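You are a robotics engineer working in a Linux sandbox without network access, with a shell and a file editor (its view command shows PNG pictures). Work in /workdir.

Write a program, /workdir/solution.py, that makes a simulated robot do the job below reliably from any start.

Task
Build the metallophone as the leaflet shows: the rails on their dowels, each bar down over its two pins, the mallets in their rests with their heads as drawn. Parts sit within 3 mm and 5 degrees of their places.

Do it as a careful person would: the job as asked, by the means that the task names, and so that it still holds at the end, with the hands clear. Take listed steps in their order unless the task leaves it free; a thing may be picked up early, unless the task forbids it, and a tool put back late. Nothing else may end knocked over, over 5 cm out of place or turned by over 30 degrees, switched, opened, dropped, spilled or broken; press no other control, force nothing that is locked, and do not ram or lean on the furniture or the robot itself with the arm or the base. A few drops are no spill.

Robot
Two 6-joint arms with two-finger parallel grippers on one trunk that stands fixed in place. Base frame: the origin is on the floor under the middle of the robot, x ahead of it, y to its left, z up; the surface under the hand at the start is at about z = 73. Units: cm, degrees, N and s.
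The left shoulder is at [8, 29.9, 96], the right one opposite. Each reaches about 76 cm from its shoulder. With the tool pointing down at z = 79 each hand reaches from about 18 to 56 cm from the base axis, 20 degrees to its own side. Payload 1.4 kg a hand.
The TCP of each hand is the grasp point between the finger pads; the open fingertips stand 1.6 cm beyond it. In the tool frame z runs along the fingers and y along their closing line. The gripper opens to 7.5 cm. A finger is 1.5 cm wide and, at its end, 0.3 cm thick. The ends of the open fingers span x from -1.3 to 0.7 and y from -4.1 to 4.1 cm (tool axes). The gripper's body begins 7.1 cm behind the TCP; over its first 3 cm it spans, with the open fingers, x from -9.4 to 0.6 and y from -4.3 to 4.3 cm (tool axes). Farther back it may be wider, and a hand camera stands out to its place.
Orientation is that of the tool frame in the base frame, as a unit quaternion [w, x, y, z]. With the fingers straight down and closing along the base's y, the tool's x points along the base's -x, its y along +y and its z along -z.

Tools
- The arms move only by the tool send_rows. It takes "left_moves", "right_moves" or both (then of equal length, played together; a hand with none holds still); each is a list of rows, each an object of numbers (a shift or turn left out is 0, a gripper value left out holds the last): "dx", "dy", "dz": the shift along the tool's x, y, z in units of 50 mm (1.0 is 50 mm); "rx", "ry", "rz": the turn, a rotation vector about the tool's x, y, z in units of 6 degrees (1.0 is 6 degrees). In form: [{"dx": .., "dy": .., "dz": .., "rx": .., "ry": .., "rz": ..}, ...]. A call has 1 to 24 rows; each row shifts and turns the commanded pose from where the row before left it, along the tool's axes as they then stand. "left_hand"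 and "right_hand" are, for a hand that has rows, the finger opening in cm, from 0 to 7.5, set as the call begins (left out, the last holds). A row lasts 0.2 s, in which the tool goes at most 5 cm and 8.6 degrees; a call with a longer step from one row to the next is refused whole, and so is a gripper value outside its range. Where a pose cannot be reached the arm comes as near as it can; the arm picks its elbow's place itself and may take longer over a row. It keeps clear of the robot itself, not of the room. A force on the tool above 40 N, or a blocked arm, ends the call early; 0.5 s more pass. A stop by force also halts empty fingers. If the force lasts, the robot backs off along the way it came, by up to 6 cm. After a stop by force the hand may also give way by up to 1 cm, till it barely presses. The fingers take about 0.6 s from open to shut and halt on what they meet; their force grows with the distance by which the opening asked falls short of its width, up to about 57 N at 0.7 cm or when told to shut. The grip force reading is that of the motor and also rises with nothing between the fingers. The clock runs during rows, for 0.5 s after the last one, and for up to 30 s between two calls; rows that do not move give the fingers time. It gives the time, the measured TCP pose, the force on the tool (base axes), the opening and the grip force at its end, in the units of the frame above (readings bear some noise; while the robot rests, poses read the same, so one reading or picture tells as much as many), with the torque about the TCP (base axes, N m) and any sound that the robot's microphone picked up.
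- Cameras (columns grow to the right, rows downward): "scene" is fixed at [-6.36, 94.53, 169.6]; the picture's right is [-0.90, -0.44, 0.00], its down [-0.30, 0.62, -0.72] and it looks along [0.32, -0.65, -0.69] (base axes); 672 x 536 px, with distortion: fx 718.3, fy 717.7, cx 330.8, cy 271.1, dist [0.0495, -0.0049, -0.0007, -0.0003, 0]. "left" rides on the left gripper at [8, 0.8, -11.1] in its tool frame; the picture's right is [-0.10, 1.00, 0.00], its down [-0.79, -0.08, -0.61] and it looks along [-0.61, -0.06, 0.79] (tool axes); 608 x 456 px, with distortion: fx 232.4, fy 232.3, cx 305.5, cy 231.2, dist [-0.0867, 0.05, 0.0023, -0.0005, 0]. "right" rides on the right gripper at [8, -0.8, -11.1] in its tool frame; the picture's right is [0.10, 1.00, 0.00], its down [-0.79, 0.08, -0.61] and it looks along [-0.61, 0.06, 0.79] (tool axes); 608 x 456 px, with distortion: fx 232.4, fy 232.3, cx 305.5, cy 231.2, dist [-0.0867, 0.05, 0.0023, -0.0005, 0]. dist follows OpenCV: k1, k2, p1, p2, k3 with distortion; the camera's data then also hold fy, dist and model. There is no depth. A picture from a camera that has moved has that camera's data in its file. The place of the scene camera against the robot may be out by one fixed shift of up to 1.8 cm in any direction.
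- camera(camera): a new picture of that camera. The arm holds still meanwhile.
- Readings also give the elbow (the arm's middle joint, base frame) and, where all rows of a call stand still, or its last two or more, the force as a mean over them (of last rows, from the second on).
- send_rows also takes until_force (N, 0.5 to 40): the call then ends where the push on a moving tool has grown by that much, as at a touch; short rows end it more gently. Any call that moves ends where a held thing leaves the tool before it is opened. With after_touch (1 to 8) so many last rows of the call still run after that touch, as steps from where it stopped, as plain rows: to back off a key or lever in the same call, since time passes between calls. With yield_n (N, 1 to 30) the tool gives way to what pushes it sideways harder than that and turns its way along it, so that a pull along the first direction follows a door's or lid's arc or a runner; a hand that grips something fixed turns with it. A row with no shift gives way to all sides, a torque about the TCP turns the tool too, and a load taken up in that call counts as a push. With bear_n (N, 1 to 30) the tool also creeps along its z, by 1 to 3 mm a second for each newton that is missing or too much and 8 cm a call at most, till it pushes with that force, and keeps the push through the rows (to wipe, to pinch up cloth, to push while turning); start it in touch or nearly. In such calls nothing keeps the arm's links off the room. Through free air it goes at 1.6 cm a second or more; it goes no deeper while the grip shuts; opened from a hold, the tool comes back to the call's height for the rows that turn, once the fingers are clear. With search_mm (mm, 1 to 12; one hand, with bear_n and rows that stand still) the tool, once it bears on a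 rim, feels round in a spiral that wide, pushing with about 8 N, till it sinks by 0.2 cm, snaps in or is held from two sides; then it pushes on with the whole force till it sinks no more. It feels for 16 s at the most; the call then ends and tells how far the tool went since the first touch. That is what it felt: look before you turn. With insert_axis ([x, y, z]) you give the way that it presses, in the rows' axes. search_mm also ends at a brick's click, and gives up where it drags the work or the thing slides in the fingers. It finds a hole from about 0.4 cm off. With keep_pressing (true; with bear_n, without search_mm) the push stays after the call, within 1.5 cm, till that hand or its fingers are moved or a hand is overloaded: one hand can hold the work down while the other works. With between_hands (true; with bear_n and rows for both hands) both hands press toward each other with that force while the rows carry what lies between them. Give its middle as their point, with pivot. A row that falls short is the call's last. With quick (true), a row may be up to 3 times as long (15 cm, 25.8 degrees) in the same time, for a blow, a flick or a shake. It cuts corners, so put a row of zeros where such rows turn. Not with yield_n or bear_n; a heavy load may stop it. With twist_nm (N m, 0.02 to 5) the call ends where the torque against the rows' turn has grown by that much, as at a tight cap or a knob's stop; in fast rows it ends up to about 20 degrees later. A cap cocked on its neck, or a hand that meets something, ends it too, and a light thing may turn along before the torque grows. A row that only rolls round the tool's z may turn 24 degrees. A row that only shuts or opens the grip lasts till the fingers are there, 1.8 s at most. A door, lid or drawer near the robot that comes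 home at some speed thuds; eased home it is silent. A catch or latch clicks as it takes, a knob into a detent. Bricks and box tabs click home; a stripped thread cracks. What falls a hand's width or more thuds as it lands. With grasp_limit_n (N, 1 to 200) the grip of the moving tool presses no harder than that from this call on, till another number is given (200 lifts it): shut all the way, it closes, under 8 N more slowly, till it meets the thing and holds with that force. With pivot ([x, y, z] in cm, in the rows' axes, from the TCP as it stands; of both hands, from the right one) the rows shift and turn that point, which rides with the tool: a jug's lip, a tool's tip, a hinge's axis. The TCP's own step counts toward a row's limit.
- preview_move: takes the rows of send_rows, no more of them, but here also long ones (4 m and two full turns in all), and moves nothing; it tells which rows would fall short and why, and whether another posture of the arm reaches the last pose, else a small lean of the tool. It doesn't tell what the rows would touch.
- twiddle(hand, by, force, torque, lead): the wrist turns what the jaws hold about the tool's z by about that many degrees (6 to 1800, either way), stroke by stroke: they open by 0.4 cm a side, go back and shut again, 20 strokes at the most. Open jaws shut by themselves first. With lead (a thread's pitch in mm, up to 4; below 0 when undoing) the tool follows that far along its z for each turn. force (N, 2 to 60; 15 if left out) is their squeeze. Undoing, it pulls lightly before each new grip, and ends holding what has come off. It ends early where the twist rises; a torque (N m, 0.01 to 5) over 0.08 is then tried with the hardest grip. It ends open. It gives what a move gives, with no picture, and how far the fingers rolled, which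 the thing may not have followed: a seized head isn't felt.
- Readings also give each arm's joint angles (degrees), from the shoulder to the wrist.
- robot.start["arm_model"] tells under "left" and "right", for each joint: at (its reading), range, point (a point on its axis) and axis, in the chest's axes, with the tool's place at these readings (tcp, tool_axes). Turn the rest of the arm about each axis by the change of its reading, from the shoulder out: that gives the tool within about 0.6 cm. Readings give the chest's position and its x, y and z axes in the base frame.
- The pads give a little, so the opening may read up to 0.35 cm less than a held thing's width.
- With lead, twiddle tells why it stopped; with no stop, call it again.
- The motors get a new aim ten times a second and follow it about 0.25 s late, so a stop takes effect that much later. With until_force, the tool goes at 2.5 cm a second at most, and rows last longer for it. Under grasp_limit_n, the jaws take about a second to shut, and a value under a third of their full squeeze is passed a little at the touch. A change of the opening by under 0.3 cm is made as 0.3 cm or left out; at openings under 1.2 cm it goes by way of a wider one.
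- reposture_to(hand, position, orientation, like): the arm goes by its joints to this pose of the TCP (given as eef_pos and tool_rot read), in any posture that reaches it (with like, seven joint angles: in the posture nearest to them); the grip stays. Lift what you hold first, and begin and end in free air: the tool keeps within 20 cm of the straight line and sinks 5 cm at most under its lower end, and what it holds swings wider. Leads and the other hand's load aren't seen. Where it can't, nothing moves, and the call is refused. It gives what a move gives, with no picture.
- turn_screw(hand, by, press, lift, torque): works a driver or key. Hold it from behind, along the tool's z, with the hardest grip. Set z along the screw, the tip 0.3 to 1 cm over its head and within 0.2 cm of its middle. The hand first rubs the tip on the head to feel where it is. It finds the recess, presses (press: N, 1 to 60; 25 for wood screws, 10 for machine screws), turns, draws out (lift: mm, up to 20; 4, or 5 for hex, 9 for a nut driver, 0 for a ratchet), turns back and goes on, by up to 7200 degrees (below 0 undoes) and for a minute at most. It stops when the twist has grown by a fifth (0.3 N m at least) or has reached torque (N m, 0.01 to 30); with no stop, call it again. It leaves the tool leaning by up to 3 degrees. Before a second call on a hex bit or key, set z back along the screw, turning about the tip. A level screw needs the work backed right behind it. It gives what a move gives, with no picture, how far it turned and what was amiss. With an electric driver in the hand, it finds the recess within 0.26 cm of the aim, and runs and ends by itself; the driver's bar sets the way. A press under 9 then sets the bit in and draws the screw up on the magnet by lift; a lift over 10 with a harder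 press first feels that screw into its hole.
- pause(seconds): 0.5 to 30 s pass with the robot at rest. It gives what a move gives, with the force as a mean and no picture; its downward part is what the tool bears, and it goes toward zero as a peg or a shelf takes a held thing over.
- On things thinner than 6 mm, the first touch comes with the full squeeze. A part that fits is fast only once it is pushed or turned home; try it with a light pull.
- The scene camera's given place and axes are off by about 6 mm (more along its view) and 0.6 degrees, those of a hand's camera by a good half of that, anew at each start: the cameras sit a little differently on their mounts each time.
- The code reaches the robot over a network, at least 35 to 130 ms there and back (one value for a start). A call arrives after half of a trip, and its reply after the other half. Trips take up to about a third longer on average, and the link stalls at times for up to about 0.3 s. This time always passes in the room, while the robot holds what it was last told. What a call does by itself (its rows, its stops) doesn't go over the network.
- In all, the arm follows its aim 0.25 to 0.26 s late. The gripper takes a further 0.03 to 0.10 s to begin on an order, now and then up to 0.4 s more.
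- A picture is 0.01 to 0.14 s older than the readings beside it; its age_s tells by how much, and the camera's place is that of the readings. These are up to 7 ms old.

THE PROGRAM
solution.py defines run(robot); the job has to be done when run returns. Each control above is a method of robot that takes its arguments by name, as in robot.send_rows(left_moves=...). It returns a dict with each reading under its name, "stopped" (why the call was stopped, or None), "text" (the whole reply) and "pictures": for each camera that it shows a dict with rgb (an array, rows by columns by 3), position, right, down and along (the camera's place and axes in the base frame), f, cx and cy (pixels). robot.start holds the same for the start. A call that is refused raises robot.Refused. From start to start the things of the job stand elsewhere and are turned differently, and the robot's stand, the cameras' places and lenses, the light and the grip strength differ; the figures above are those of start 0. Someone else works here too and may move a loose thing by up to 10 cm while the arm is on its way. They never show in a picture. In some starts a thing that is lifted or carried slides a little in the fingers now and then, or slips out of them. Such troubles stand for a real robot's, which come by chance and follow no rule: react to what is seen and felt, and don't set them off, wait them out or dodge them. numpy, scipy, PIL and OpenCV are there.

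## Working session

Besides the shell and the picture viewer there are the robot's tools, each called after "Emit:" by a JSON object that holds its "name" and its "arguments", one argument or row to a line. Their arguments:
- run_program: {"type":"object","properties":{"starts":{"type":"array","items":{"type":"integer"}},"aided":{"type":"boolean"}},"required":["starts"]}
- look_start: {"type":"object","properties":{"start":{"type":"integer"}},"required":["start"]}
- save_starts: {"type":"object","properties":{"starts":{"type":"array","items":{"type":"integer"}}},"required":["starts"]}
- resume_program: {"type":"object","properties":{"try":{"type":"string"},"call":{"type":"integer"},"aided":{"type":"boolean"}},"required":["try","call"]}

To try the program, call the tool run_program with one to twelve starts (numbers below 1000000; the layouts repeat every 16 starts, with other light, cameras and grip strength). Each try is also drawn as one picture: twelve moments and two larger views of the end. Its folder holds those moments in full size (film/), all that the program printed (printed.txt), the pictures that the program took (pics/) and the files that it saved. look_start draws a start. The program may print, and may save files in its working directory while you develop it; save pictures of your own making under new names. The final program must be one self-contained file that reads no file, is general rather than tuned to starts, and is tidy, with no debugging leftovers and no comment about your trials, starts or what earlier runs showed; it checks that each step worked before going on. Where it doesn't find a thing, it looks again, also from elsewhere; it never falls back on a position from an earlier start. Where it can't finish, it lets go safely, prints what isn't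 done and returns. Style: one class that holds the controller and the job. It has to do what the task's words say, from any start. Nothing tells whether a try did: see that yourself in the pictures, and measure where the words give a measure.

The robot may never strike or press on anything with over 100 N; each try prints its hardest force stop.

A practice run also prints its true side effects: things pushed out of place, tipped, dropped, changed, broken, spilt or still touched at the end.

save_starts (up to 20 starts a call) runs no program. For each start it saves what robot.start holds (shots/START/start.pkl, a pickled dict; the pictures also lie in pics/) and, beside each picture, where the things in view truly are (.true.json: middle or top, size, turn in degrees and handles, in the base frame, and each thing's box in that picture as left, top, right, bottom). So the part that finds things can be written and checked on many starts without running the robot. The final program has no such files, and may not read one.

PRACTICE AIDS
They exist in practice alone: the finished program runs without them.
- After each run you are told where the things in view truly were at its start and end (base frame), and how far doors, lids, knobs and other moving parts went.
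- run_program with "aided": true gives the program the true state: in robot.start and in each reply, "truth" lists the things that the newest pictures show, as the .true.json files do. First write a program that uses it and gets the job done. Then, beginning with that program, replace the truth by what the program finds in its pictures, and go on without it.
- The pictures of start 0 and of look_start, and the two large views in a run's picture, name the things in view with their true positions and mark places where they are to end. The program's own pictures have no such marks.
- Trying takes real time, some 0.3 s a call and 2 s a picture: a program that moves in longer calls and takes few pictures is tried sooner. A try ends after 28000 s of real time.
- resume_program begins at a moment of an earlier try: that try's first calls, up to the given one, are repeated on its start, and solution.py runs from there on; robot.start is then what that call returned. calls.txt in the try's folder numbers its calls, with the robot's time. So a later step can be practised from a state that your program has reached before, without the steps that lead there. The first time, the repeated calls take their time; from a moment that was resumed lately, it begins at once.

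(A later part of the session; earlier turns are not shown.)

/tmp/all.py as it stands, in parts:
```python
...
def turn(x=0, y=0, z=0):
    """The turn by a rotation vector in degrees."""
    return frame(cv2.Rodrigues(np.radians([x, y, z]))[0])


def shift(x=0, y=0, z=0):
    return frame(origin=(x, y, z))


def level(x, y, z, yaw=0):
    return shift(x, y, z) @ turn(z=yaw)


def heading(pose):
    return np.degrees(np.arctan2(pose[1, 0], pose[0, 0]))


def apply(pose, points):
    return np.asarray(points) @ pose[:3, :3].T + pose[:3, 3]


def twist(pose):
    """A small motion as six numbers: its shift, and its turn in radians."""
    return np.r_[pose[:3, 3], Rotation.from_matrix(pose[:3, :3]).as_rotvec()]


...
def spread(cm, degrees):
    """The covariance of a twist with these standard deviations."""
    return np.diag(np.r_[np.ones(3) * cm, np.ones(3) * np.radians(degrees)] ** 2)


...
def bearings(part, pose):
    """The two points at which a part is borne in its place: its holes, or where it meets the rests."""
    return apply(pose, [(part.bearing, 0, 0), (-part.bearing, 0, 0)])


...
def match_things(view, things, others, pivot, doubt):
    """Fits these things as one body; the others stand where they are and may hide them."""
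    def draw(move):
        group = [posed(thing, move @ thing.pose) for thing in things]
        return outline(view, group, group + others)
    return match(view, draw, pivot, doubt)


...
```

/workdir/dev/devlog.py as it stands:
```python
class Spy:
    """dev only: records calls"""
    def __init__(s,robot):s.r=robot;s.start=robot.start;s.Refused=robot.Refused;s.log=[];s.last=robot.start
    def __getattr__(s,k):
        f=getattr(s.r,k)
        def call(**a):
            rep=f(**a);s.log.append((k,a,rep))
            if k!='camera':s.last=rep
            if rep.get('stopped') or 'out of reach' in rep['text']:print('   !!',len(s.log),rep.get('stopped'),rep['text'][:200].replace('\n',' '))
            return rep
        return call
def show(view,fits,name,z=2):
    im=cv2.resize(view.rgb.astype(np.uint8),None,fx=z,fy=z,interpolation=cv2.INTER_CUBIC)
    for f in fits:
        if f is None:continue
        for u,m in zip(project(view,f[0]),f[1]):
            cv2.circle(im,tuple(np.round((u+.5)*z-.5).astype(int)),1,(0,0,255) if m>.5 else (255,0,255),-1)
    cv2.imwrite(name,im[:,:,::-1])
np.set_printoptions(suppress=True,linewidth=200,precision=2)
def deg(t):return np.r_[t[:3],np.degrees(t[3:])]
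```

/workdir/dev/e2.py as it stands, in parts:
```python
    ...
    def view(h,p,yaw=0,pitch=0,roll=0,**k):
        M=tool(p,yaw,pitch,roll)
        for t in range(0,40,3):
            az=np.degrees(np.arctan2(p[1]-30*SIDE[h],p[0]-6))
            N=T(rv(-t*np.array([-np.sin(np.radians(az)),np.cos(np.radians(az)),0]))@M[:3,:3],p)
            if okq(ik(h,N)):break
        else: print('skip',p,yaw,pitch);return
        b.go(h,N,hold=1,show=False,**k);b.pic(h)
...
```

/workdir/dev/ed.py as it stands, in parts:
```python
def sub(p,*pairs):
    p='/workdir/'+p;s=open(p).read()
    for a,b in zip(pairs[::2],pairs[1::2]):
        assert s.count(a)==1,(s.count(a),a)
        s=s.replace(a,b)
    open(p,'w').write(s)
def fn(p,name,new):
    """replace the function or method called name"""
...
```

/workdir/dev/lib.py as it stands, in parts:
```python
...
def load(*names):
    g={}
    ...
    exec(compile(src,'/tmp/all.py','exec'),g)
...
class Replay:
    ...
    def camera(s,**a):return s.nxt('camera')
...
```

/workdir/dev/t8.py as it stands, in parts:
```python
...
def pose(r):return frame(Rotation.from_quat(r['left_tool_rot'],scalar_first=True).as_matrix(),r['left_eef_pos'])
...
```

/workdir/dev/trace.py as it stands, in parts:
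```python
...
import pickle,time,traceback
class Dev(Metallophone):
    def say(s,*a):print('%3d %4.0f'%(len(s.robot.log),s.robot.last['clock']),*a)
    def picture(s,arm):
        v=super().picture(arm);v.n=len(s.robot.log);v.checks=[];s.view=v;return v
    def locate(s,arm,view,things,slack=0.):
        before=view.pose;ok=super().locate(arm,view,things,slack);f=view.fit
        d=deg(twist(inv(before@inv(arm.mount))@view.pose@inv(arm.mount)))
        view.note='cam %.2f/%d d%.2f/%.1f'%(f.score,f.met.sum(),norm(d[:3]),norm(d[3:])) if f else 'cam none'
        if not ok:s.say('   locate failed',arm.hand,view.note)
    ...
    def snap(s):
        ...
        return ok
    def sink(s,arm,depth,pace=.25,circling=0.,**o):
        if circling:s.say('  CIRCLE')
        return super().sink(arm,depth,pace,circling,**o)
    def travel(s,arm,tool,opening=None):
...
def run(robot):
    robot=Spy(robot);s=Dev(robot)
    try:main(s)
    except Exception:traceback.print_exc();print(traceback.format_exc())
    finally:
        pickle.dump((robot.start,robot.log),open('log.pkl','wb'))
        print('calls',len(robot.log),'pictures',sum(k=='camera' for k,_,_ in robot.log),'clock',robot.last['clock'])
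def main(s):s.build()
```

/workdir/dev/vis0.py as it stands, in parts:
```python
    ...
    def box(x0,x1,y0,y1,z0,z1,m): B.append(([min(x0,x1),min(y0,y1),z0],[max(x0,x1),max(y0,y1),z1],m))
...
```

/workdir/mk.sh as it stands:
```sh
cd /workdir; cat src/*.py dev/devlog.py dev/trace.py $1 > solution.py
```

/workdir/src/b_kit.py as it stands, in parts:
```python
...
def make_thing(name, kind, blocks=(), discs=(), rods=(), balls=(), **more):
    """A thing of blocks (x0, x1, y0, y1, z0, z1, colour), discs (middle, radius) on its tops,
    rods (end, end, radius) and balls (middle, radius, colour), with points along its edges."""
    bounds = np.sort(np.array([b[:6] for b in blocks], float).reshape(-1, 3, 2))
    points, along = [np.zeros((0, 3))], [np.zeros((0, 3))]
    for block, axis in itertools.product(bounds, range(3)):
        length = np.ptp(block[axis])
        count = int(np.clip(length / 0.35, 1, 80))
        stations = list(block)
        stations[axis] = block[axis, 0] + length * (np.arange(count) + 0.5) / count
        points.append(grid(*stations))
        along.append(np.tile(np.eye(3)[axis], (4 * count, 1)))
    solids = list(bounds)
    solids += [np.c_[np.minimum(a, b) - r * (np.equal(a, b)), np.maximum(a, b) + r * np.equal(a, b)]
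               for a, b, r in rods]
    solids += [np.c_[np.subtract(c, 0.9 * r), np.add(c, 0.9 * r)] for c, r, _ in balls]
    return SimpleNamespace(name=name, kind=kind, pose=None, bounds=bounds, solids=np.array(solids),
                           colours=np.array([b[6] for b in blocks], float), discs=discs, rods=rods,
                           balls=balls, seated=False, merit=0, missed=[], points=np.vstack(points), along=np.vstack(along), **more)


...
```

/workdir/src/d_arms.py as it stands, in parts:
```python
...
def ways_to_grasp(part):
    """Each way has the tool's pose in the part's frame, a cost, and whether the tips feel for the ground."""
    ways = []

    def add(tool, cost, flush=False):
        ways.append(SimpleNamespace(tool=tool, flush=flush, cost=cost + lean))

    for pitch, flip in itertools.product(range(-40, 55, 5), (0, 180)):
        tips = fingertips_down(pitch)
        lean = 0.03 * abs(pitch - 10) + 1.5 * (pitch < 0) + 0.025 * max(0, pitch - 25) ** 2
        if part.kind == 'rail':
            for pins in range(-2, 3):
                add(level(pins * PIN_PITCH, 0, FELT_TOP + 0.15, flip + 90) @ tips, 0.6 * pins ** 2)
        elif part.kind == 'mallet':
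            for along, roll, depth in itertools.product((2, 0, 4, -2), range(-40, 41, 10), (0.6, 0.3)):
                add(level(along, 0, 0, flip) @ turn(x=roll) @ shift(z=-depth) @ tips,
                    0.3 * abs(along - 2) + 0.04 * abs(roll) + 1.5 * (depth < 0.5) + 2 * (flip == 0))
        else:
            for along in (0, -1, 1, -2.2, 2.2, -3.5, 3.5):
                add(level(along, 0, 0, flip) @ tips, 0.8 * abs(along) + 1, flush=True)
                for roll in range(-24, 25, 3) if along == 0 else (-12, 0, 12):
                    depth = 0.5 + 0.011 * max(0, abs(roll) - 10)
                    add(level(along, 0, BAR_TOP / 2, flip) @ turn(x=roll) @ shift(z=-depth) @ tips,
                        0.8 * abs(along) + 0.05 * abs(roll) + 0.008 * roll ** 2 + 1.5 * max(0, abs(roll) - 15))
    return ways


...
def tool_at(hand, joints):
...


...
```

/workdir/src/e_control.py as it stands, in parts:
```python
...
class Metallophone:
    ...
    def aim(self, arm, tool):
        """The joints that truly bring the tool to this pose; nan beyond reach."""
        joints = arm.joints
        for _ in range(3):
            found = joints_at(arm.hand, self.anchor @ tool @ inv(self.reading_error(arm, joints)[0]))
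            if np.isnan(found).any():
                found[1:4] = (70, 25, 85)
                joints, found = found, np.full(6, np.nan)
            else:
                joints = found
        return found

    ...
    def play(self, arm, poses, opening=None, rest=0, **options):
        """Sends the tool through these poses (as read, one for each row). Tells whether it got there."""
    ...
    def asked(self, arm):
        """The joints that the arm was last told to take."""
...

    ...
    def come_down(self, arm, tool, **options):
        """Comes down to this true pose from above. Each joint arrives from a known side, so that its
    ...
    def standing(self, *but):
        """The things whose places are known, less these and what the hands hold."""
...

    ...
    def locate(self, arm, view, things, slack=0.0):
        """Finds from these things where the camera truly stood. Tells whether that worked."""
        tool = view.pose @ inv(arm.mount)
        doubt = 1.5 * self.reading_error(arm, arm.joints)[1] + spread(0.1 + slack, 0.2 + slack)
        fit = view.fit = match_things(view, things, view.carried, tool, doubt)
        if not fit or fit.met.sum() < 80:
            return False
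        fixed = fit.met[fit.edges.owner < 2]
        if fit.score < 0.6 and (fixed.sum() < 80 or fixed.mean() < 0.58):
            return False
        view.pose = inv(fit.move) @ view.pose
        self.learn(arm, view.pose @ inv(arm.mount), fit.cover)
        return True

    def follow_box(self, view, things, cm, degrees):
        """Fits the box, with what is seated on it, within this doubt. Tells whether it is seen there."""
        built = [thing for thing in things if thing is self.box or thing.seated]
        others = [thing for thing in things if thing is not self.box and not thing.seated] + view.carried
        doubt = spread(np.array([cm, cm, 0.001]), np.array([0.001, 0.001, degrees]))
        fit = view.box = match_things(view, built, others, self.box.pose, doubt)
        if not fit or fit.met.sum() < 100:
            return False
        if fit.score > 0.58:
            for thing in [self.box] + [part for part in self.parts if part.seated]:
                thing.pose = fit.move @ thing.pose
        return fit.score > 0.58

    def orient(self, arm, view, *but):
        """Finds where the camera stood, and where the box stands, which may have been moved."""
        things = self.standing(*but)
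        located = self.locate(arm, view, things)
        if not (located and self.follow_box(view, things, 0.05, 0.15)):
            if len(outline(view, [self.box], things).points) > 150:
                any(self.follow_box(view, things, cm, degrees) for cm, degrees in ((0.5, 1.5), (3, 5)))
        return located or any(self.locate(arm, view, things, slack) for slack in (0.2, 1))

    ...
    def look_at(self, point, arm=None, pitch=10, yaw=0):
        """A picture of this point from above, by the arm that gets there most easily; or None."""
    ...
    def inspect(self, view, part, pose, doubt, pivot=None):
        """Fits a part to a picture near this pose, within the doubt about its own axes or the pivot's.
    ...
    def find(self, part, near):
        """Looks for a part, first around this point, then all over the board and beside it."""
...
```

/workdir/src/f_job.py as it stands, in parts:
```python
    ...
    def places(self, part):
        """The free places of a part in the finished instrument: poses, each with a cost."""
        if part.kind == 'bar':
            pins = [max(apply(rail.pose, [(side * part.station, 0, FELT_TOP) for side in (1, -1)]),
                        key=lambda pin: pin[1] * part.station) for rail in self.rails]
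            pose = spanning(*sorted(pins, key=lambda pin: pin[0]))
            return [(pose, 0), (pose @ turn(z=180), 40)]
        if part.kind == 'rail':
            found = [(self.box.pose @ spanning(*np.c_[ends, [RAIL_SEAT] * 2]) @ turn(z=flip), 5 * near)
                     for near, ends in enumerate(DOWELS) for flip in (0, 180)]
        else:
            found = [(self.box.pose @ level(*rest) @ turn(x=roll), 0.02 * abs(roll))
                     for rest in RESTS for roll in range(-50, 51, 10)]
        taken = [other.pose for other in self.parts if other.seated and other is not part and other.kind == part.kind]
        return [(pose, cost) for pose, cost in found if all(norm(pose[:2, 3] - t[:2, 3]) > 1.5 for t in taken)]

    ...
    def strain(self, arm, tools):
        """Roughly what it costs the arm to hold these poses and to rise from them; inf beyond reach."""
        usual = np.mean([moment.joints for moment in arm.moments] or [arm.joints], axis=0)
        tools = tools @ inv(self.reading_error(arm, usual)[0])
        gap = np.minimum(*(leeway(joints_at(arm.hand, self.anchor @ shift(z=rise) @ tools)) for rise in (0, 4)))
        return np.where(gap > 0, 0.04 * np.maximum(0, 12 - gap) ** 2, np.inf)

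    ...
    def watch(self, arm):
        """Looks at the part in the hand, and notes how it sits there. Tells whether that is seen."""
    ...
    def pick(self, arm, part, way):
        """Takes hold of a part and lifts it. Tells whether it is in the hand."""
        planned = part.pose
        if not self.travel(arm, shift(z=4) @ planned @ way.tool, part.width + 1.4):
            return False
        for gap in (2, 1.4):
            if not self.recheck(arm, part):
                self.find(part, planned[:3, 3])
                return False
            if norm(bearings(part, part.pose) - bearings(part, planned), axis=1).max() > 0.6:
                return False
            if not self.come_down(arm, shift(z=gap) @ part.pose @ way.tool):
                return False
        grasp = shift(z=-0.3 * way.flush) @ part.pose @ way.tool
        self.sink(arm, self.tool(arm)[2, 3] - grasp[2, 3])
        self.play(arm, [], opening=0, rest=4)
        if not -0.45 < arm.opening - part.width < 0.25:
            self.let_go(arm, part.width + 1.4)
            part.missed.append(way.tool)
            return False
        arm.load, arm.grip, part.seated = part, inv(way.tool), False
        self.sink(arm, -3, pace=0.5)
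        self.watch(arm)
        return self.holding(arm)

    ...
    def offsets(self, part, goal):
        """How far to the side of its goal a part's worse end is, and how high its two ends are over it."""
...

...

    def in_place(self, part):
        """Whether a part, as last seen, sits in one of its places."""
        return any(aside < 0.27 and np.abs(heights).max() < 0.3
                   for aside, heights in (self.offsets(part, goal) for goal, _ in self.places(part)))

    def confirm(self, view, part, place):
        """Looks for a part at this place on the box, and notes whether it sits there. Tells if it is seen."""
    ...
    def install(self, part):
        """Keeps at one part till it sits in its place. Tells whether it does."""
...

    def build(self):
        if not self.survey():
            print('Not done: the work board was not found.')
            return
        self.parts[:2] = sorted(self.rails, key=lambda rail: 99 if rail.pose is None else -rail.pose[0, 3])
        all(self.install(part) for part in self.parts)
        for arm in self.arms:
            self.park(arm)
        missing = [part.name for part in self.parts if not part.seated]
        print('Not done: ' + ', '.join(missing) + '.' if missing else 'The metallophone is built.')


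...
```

```bash
cd /workdir/dev && cat ed.py && cat t11.py && cat > p1.py <<'E'
from ed import *
fn('src/e_control.py','sink','''
    def nudge(self, arm, move, pace=0.25, circling=0.0, **options):
        """Goes on by this small motion from where the tool stands, in small circles if asked."""
        tool, start = self.tool(arm), self.asked(arm)
        travel = self.aim(arm, move @ tool) - self.aim(arm, tool)
        if np.isnan(travel).any():
            return False
        count = 20 if circling else int(norm((move @ tool - tool)[:3, 3]) / pace) + 1
        poses = []
        for row in range(1, count + 1):
            radius = circling * min(1, row / 3, (count - row) / 5)
            poses.append(shift(radius * np.cos(row * np.pi / 4), radius * np.sin(row * np.pi / 4))
                         @ tool_at(arm.hand, start + travel * row / count))
        return self.play(arm, poses, rest=1, **options)

    def sink(self, arm, depth, **options):
        return self.nudge(arm, shift(z=-depth), **options)
''')
sub('src/e_control.py','''        return np.where(gap''','''        return np.where(gap''') if 0 else None
sub('src/e_control.py','''        fixed = fit.met[fit.edges.owner < 2]
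        if fit.score < 0.6 and (fixed.sum() < 80 or fixed.mean() < 0.58):
            return False
''','''        fixed = fit.met[fit.edges.owner < 2]
        expected = norm(fit.twist[:3]) < 0.4 and norm(fit.twist[3:]) < np.radians(1)
        if fit.score < (0.5 if expected else 0.6) and (fixed.sum() < 80 or fixed.mean() < 0.58):
            return False
''')
fn('src/e_control.py','follow_box','''
    def follow_box(self, view, things):
        """Notes where a picture shows the box, with what is seated on it: it may have been moved."""
        built = [thing for thing in things if thing is self.box or thing.seated]
        others = [thing for thing in things if thing is not self.box and not thing.seated] + view.carried
        best = None
        for cm, degrees in ((0.05, 0.15), (0.5, 1.5), (3, 5)):
            doubt = spread(np.array([cm, cm, 0.001]), np.array([0.001, 0.001, degrees]))
            fit = match_things(view, built, others, self.box.pose, doubt)
            if not fit or len(fit.met) < 170:
                break
            if not best or fit.score > max(best.score + 0.1, 0.6):
                best = fit
            if best.score > 0.55:
                for thing in [self.box] + [part for part in self.parts if part.seated]:
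                    thing.pose = best.move @ thing.pose
                return best
''')
fn('src/e_control.py','orient','''
    def orient(self, arm, view, *but):
        """Finds where the camera and the box stood. Tells whether that worked."""
        things = self.standing(*but)
        located = self.locate(arm, view, things)
        self.follow_box(view, things)
        return located or any(self.locate(arm, view, things, slack) for slack in (0.2, 1))
''')
sub('src/f_job.py','''            found = [(self.box.pose @ level(*rest) @ turn(x=roll), 0.02 * abs(roll))
                     for rest in RESTS for roll in range(-50, 51, 10)]''','''            found = [(self.box.pose @ level(*rest) @ turn(x=roll), 0) for rest in RESTS for roll in range(-50, 51, 10)]''',
'''        return np.where(gap > 0, 0.04 * np.maximum(0, 12 - gap) ** 2, np.inf)''',
'''        return np.where(gap > 0, 0.04 * np.maximum(0, 12 - gap) ** 2 + 3 * np.abs(tools[..., 2, 1]), np.inf)''')
sub('src/d_arms.py','0.8 * abs(along) + 0.05 * abs(roll) + 0.008','0.8 * abs(along) + 0.008',
'0.3 * abs(along - 2) + 0.04 * abs(roll) + 1.5','0.3 * abs(along - 2) + 1.5')
fn('src/f_job.py','seat','''
    def line_up(self, arm, place):
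        """Brings the part in the hand just over this place on the box. Tells whether it is there."""
        part = arm.load
        for tries, gap in enumerate((0.9, 0.35, 0.35, 0.35, 0.35)):
            goal = shift(z=part.travel + gap) @ self.box.pose @ place
            if not (self.come_down(arm, goal @ inv(arm.grip)) and self.watch(arm)):
                return False
            if tries and self.offsets(part, self.box.pose @ place)[0] < part.play + 0.02 * tries:
                break
        return True

    def lower(self, arm, place):
        """Lowers the part in the hand into its place and centres it there, step by step under the camera.
        Tells whether it got there."""
        part, overtravel, circled = arm.load, 0, False
        for step in range(9):
            goal = self.box.pose @ place
            aside, heights = self.offsets(part, goal)
            if heights.max() < 0.25 + 0.012 * step and aside < 0.08 + 0.012 * step:
                return True
            if step and heights.max() > 0.95:       # an end rides on its pin or dowel
                if circled or aside > 0.45:
                    return False
                circled = self.sink(arm, 0.1, circling=0.4)
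            elif overtravel > 1.8 or step and aside > 0.45:
                return False
            else:
                height = max(0.1, heights.mean() - 1.1)
                self.nudge(arm, level(*goal[:3, 3] + (0, 0, height), heading(goal))
                           @ inv(level(*part.pose[:3, 3], heading(part.pose))))
                overtravel += heights.mean() - height
            if not self.watch(arm):
                return False
            overtravel -= heights.mean() - self.offsets(part, goal)[1].mean()
        return self.in_place(part)

    def seat(self, arm, place):
        """Takes the part in the hand into this place on the box. Tells whether it sits there."""
        part = arm.load
        if not self.travel(arm, shift(z=part.travel + 2) @ self.box.pose @ place @ inv(arm.grip)):
            return False
        for _ in range(4):
            if not (self.watch(arm) and self.line_up(arm, place)):
                return False
            if self.lower(arm, place):
                return True
            self.sink(arm, self.offsets(part, self.box.pose @ place)[1].min() - part.travel - 2, pace=0.4)
        return False
''')
fn('src/f_job.py','in_place','''
    def in_place(self, part):
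        """Whether a part, as last seen, sits in one of its places."""
        return any(aside < min(0.19 + 0.02 * part.moves, 0.27) and np.abs(heights).max() < 0.3
                   for aside, heights in (self.offsets(part, goal) for goal, _ in self.places(part)))
''')
sub('src/b_kit.py','''balls=balls, seated=False, merit=0, missed=[], points=np.vstack(points), along=np.vstack(along), **more)''',
'''balls=balls, points=np.vstack(points), along=np.vstack(along),
                           seated=False, merit=0, moves=0, missed=[], **more)''')
sub('src/f_job.py','''        arm.load, arm.grip, part.seated = part, inv(way.tool), False
''','''        arm.load, arm.grip, part.seated = part, inv(way.tool), False
        part.moves += 1
''',
'''    def build(self):''','''    def review(self):
        """Looks the instrument over from several sides, and notes which parts don't sit in their places."""
        views = [self.look_at(apply(self.box.pose, (x, y, 3)), pitch=pitch)
                 for x, y, pitch in ((2, 8, 0), (-5, 0, -20), (-5, 0, 20), (2, -8, 0))]
        for part in self.parts[2:]:
            if part.seated:
                goal = min((goal for goal, _ in self.places(part)), key=lambda goal: norm(goal - part.pose))
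                fits = [fit for fit in (self.examine(view, part, goal) for view in views if view) if fit]
                fits.sort(key=lambda fit: fit.score * fit.met.sum() ** 0.3, reverse=True)
                if not fits:
                    self.find(part, goal[:3, 3])
                    part.seated = part.pose is not None and self.in_place(part)
                for fit in fits[:2 if part.kind == 'mallet' else 1]:
                    if part.seated:
                        part.pose = fit.pose
                        part.seated = self.in_place(part)

    def build(self):''',
'''        all(self.install(part) for part in self.parts)
''','''        for _ in range(3):
            finished = all(self.install(part) for part in self.parts)
            if finished:
                self.review()
            if not finished or all(part.seated for part in self.parts):
                break
''')
fn('src/f_job.py','confirm','''
    def examine(self, view, part, goal):
        """The fit of a part near its place, lying flat unless the picture speaks against that; or None."""
        free = self.inspect(view, part, goal, spread(np.array([0.3, 0.2, 0.3]), 2))
        if not free or free.score < 0.55:
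            return None
        flat = self.inspect(view, part, goal, spread(np.array([0.15, 0.1, 0.01]), np.array([0.05, 0.05, 0.7])))
        return flat if flat and flat.score > free.score - 0.04 else free

    def confirm(self, view, part, place):
        """Looks for a part at this place on the box, and notes whether it sits there. Tells if it is seen."""
        fit = view and self.examine(view, part, self.box.pose @ place)
        if fit:
            part.pose = fit.pose
            part.seated = self.in_place(part)
        return bool(fit)
''')
E
python3 p1.py; git -C /workdir status 2>/dev/null | head -2
```

```text
def sub(p,*pairs):
    p='/workdir/'+p;s=open(p).read()
    for a,b in zip(pairs[::2],pairs[1::2]):
        assert s.count(a)==1,(s.count(a),a)
        s=s.replace(a,b)
    open(p,'w').write(s)
def fn(p,name,new):
    """replace the function or method called name"""
    import re
    p='/workdir/'+p;L=open(p).read().split('\n')
    i=[k for k,l in enumerate(L) if re.match(r'\s*def %s\('%name,l)];assert len(i)==1,(name,i);i=i[0]
    ind=len(L[i])-len(L[i].lstrip());j=i+1
    while j<len(L) and (not L[j].strip() or len(L[j])-len(L[j].lstrip())>ind):j+=1
    while not L[j-1].strip():j-=1
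    if not new.strip():
        while j<len(L) and not L[j].strip():j+=1
    L[i:j]=new.strip('\n').split('\n') if new.strip() else []
    open(p,'w').write('\n'.join(L))
from lib import *
g=load();globals().update(g)
import vis0
class R:
    def __init__(s,st):s.start=st
BC={0:(36.5,9),1:(41.5,4),2:(51.5,4),3:(46.5,9),4:(46.5,4),5:(46.5,-11),6:(46.5,-1),7:(36.5,-6),8:(46.5,-11),9:(41.5,-6),10:(36.5,4),13:(41.5,9),15:(31.5,-1)}
st=pickle.load(open(f'/workdir/shots/0/start.pkl','rb'))
def desc(s,m,p):
    T=p.pose@m.way.tool;E=m.end@m.way.tool
    tilt=lambda T:np.degrees(np.arccos(-T[2,2]))
    return '%s%s c%.0f t%.0f/%.0f l%.0f/%.0f%s'%(m.arm.hand[0],'' if m.final else '~',m.cost,tilt(T),tilt(E),leeway(s.aim(m.arm,T)),leeway(s.aim(m.arm,E)),'F' if m.way.flush else '')
for n in map(int,sys.argv[1:]):
    s=Metallophone(R(st));s.box.pose=shift(5.8);s.anchor=shift(*BC[n],73.9);t=time.time()
    for r,x in zip(s.rails,(-7.8,-13)):r.pose=level(x,0,0,90)
    for i,b in enumerate(s.bars):b.pose=level(*vis0.SLOT[i],1.2,90)
    for m,sd in zip(s.mallets,(1,-1)):m.pose=level(-11.1,28*sd,1.42,90*sd)
    out=[]
    for p in s.parts:
        o=p.name[:3]+':'
        for k in range(3):
            m=s.route(p)
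            if not m:o+=' NONE';p.pose=s.places(p)[0][0];p.seated=True;break
            o+=' '+desc(s,m,p);p.pose=m.end
            if m.final:p.seated=True;break
        out.append(o)
    print(n,BC[n],'%.0fs'%(time.time()-t),' | '.join(out),flush=True)
```

```bash
cd /workdir/dev && cat > p2.py <<'E'
from ed import *
sub('src/f_job.py','heights.max() > 0.95:','heights.max() > 1.05:')
fn('dev/trace.py','follow_box','''
    def follow_box(s,view,things):
        b=s.box.pose;f=super().follow_box(view,things)
        view.note=getattr(view,'note','')+(' box %.2f %s'%(f.score,'%.1f,%.1f,%.1f'%(10*s.box.pose[0,3]-58,10*s.box.pose[1,3],heading(s.box.pose))) if f else '')
        if norm(b-s.box.pose)>.1:s.say('   BOX MOVED',view.note)
        return f
    def install(s,part):
        if not part.seated:s.dump()
        return super().install(part)
    def dump(s):
        pickle.dump({k:v for k,v in vars(s).items() if k not in('robot','view','hindrances')},open('state%03d.pkl'%len(s.robot.log),'wb'))
    def examine(s,view,part,goal):
        f=super().examine(view,part,goal)
        if s.reviewing and f:s.notes.setdefault(id(part),[]).append('%.2f/%d %s'%(f.score,f.met.sum(),((bearings(part,f.pose)-bearings(part,goal))*10).ravel().round(1)[[0,1,3,4,2,5] if part.kind=='mallet' else [0,1,2]]))
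        return f
    reviewing=False
    def review(s):
        s.dump();s.reviewing=True;s.notes={};super().review();s.reviewing=False
        for p in s.parts[2:]:s.say('review',p.name,p.seated,' | '.join(s.notes.get(id(p),[])))
    def look_at(s,*a,**k):
        v=super().look_at(*a,**k)
        if v and s.reviewing:s.say(' view',v.note);s.snap()
        return v
''')
sub('dev/trace.py','''    def sink(s,arm,depth,pace=.25,circling=0.,**o):
        if circling:s.say('  CIRCLE')
        return super().sink(arm,depth,pace,circling,**o)''','''    def sink(s,arm,depth,**o):
        if o.get('circling'):s.say('  CIRCLE')
        return super().sink(arm,depth,**o)
    def lower(s,arm,place):
        s.say('  lower');ok=super().lower(arm,place)
        if not ok:s.say('  LOWER FAILED')
        return ok''',
'''        print('calls',len(robot.log)''','''        print('BRIEF',s.brief());print('calls',len(robot.log)''',
'''    def say(s,*a):print(''','''    def brief(s):
        import collections
        return dict(collections.Counter(w for l in LINES for w in('CIRCLE','LOWER FAILED','SEAT FAILED','PICK FAILED','TRAVEL FAILED','ABANDON','FIND','BOX MOVED','locate failed','NONE','STOP','ROUTE') if w in l))
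    def say(s,*a):LINES.append(' '.join(map(str,a)));print(''',
'class Dev(Metallophone):','LINES=[]\nclass Dev(Metallophone):')
E
python3 p2.py; cd ..; cat >> dev/trace.py <<'E'
def restore(s,path):
    vars(s).update(pickle.load(open(path,'rb')));s.survey=lambda:True
E
cd dev; (python3 t11.py 0 15 7 10 1 9 13 > /tmp/a.txt &  python3 t11.py 2 3 5 4 6 > /tmp/b.txt; wait); cat /tmp/a.txt /tmp/b.txt
```

```text
0 (36.5, 9) 4s rai: l c1 t0/0 l20/11 | rai: l c7 t5/5 l19/18 | red: r~ c10 t10/10 l23/14 l c1 t10/10 l27/30F | ora: l c0 t10/10 l28/29 | yel: r c3 t31/31 l19/11 | gre: l c0 t10/10 l16/25 | tea: r c0 t25/25 l15/15 | blu: l c0 t10/10 l24/18 | pur: r c0 t10/10 l29/15 | pin: l c0 t20/20 l21/15 | mal: l c1 t11/5 l12/26 | mal: r c0 t5/5 l10/17
15 (31.5, -1) 3s rai: r c2 t0/0 l21/15 | rai: l~ c17 t25/25 l30/22 l c7 t0/0 l28/19 | red: r c1 t25/25 l17/14 | ora: l c0 t10/10 l21/29 | yel: r c0 t10/10 l28/15 | gre: l c0 t10/10 l10/23 | tea: r c0 t10/10 l10/25 | blu: l c0 t15/15 l23/15 | pur: r c0 t10/10 l21/29 | pin: l c1 t26/26 l13/13 | mal: l c1 t31/10 l14/28 | mal: r c1 t31/10 l14/24
7 (36.5, -6) 1s rai: r c2 t0/0 l22/9 | rai: r c7 t5/5 l22/14 | red: r c0 t25/25 l12/14 | ora: l c0 t10/10 l18/18 | yel: r c0 t10/10 l23/14 | gre: l c1 t15/15 l10/14 | tea: r c0 t10/10 l16/22 | blu: l c2 t26/26 l10/13 | pur: r c0 t10/10 l22/27 | pin: r c5 t32/32 l9/22 | mal: l c1 t14/10 l12/22 | mal: r c1 t14/10 l12/24
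10 (36.5, 4) 1s rai: l c4 t0/0 l20/10 | rai: l c7 t5/5 l23/12 | red: r c5 t33/33 l28/10 | ora: l c0 t10/10 l27/26 | yel: r c1 t25/25 l23/12 | gre: l c0 t10/10 l15/21 | tea: r c0 t15/15 l15/15 | blu: l c0 t15/15 l25/15 | pur: r c0 t10/10 l28/20 | pin: l c1 t25/25 l20/12 | mal: l c1 t14/10 l11/28 | mal: r c1 t14/10 l11/27
1 (41.5, 4) 11s rai: l c1 t20/20 l23/12 | rai: l c7 t0/0 l23/11 | red: r~ c10 t10/10 l27/16 l c1 t10/10 l25/21F | ora: l c0 t10/10 l26/18 | yel: r c4 t31/31 l9/9 | gre: l c0 t15/15 l20/16 | tea: r c0 t25/25 l20/14 | blu: l c0 t25/25 l16/15 | pur: r c0 t15/15 l26/16 | pin: l c4 t28/28 l21/10 | mal: l c0 t10/10 l12/26 | mal: r c0 t10/10 l12/21
9 (41.5, -6) 20s rai: r c0 t20/20 l21/14 | rai: r c6 t0/0 l21/12 | red: r c2 t30/30 l11/12 | ora: l c0 t15/15 l17/13 | yel: r c0 t20/20 l14/13 | gre: l c2 t25/25 l7/11 | tea: r c0 t10/10 l21/13 | blu: l c6 t29/29 l12/8 | pur: r c0 t10/10 l23/20 | pin: l~ c10 t10/10 l18/15 r c1 t10/10 l15/22F | mal: l c0 t10/10 l12/15 | mal: r c0 t10/10 l12/29
13 (41.5, 9) 14s rai: l c0 t20/20 l19/17 | rai: l c6 t0/0 l22/12 | red: r~ c10 t10/10 l29/28 l c1 t10/10 l12/23F | ora: l c0 t10/10 l25/21 | yel: r~ c10 t10/10 l13/22 l c1 t10/10 l28/19F | gre: l c0 t10/10 l21/16 | tea: r c2 t30/30 l22/12 | blu: l c0 t20/20 l16/17 | pur: r c0 t20/20 l25/14 | pin: l c1 t25/25 l25/12 | mal: l c0 t5/5 l12/28 | mal: r c0 t10/10 l13/14
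2 (51.5, 4) 31s rai: l c5 t35/35 l22/9 | rai: l c6 t25/25 l21/14 | red: r~ c10 t10/10 l17/26 l c1 t25/25 l26/14F | ora: l c2 t26/26 l11/14 | yel: r~ c19 t25/25 l6/20 l c2 t30/30 l29/14F | gre: l c2 t30/30 l23/11 | tea: r c9 t37/37 l19/7 | blu: l~ c22 t21/21 l6/13 r c5 t30/30 l21/12F | pur: r c7 t35/35 l11/11 | pin: l~ c11 t10/10 l18/19 r c2 t30/30 l23/13F | mal: l c0 t20/20 l17/14 | mal: r c0 t25/25 l22/14
3 (46.5, 9) 14s rai: l c1 t25/25 l21/12 | rai: l c5 t15/15 l20/15 | red: r~ c10 t10/10 l24/15 l c1 t15/15 l29/18F | ora: l c0 t15/15 l16/16 | yel: r~ c13 t26/26 l10/26 l c1 t15/15 l15/13F | gre: l c0 t20/20 l26/16 | tea: r c5 t33/33 l25/11 | blu: l c2 t26/26 l10/15 | pur: r c1 t30/30 l17/13 | pin: l c4 t32/32 l26/13 | mal: l c0 t10/10 l12/23 | mal: r c0 t20/20 l17/13
5 (46.5, -11) 29s rai: r c1 t25/25 l19/13 | rai: r c5 t15/15 l19/17 | red: r c3 t31/31 l7/12 | ora: l c4 t26/26 l6/11 | yel: r c6 t33/33 l8/11 | gre: r c3 t31/31 l10/19 | tea: r c0 t15/15 l12/12 | blu: l~ c13 t22/22 l12/15 r c1 t15/15 l15/15F | pur: r c0 t15/15 l14/17 | pin: l~ c10 t10/10 l12/15 r c1 t10/10 l22/13F | mal: l c1 t20/22 l17/13 | mal: r c0 t5/5 l12/27
4 (46.5, 4) 44s rai: l c2 t30/30 l23/11 | rai: l c6 t20/20 l22/14 | red: r~ c10 t10/10 l26/21 l c1 t15/15 l24/15F | ora: l c0 t20/20 l17/18 | yel: r~ c12 t21/21 l10/16 l c1 t20/20 l27/14F | gre: l c0 t25/25 l25/15 | tea: r c2 t30/30 l28/11 | blu: l c3 t26/26 l14/10 | pur: r c0 t25/25 l17/15 | pin: l~ c10 t10/10 l26/20 r c1 t20/20 l20/14F | mal: l c0 t10/10 l17/19 | mal: r c0 t10/10 l17/14
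6 (46.5, -1) 62s rai: r c2 t30/30 l22/12 | rai: r c6 t20/20 l22/16 | red: r~ c10 t10/10 l26/20 l c1 t20/20 l20/17F | ora: l c0 t20/20 l16/13 | yel: r~ c12 t12/12 l10/21 l c1 t25/25 l24/14F | gre: l c1 t30/30 l14/14 | tea: r c1 t25/25 l22/11 | blu: l c11 t30/30 l19/8 | pur: r c0 t20/20 l17/15 | pin: l~ c10 t10/10 l25/18 r c1 t15/15 l21/13F | mal: l c0 t10/10 l17/13 | mal: r c0 t10/10 l17/20
```

```bash
cd /workdir && ./mk.sh && python3 -c "import solution"
```

```text
(no output)
```

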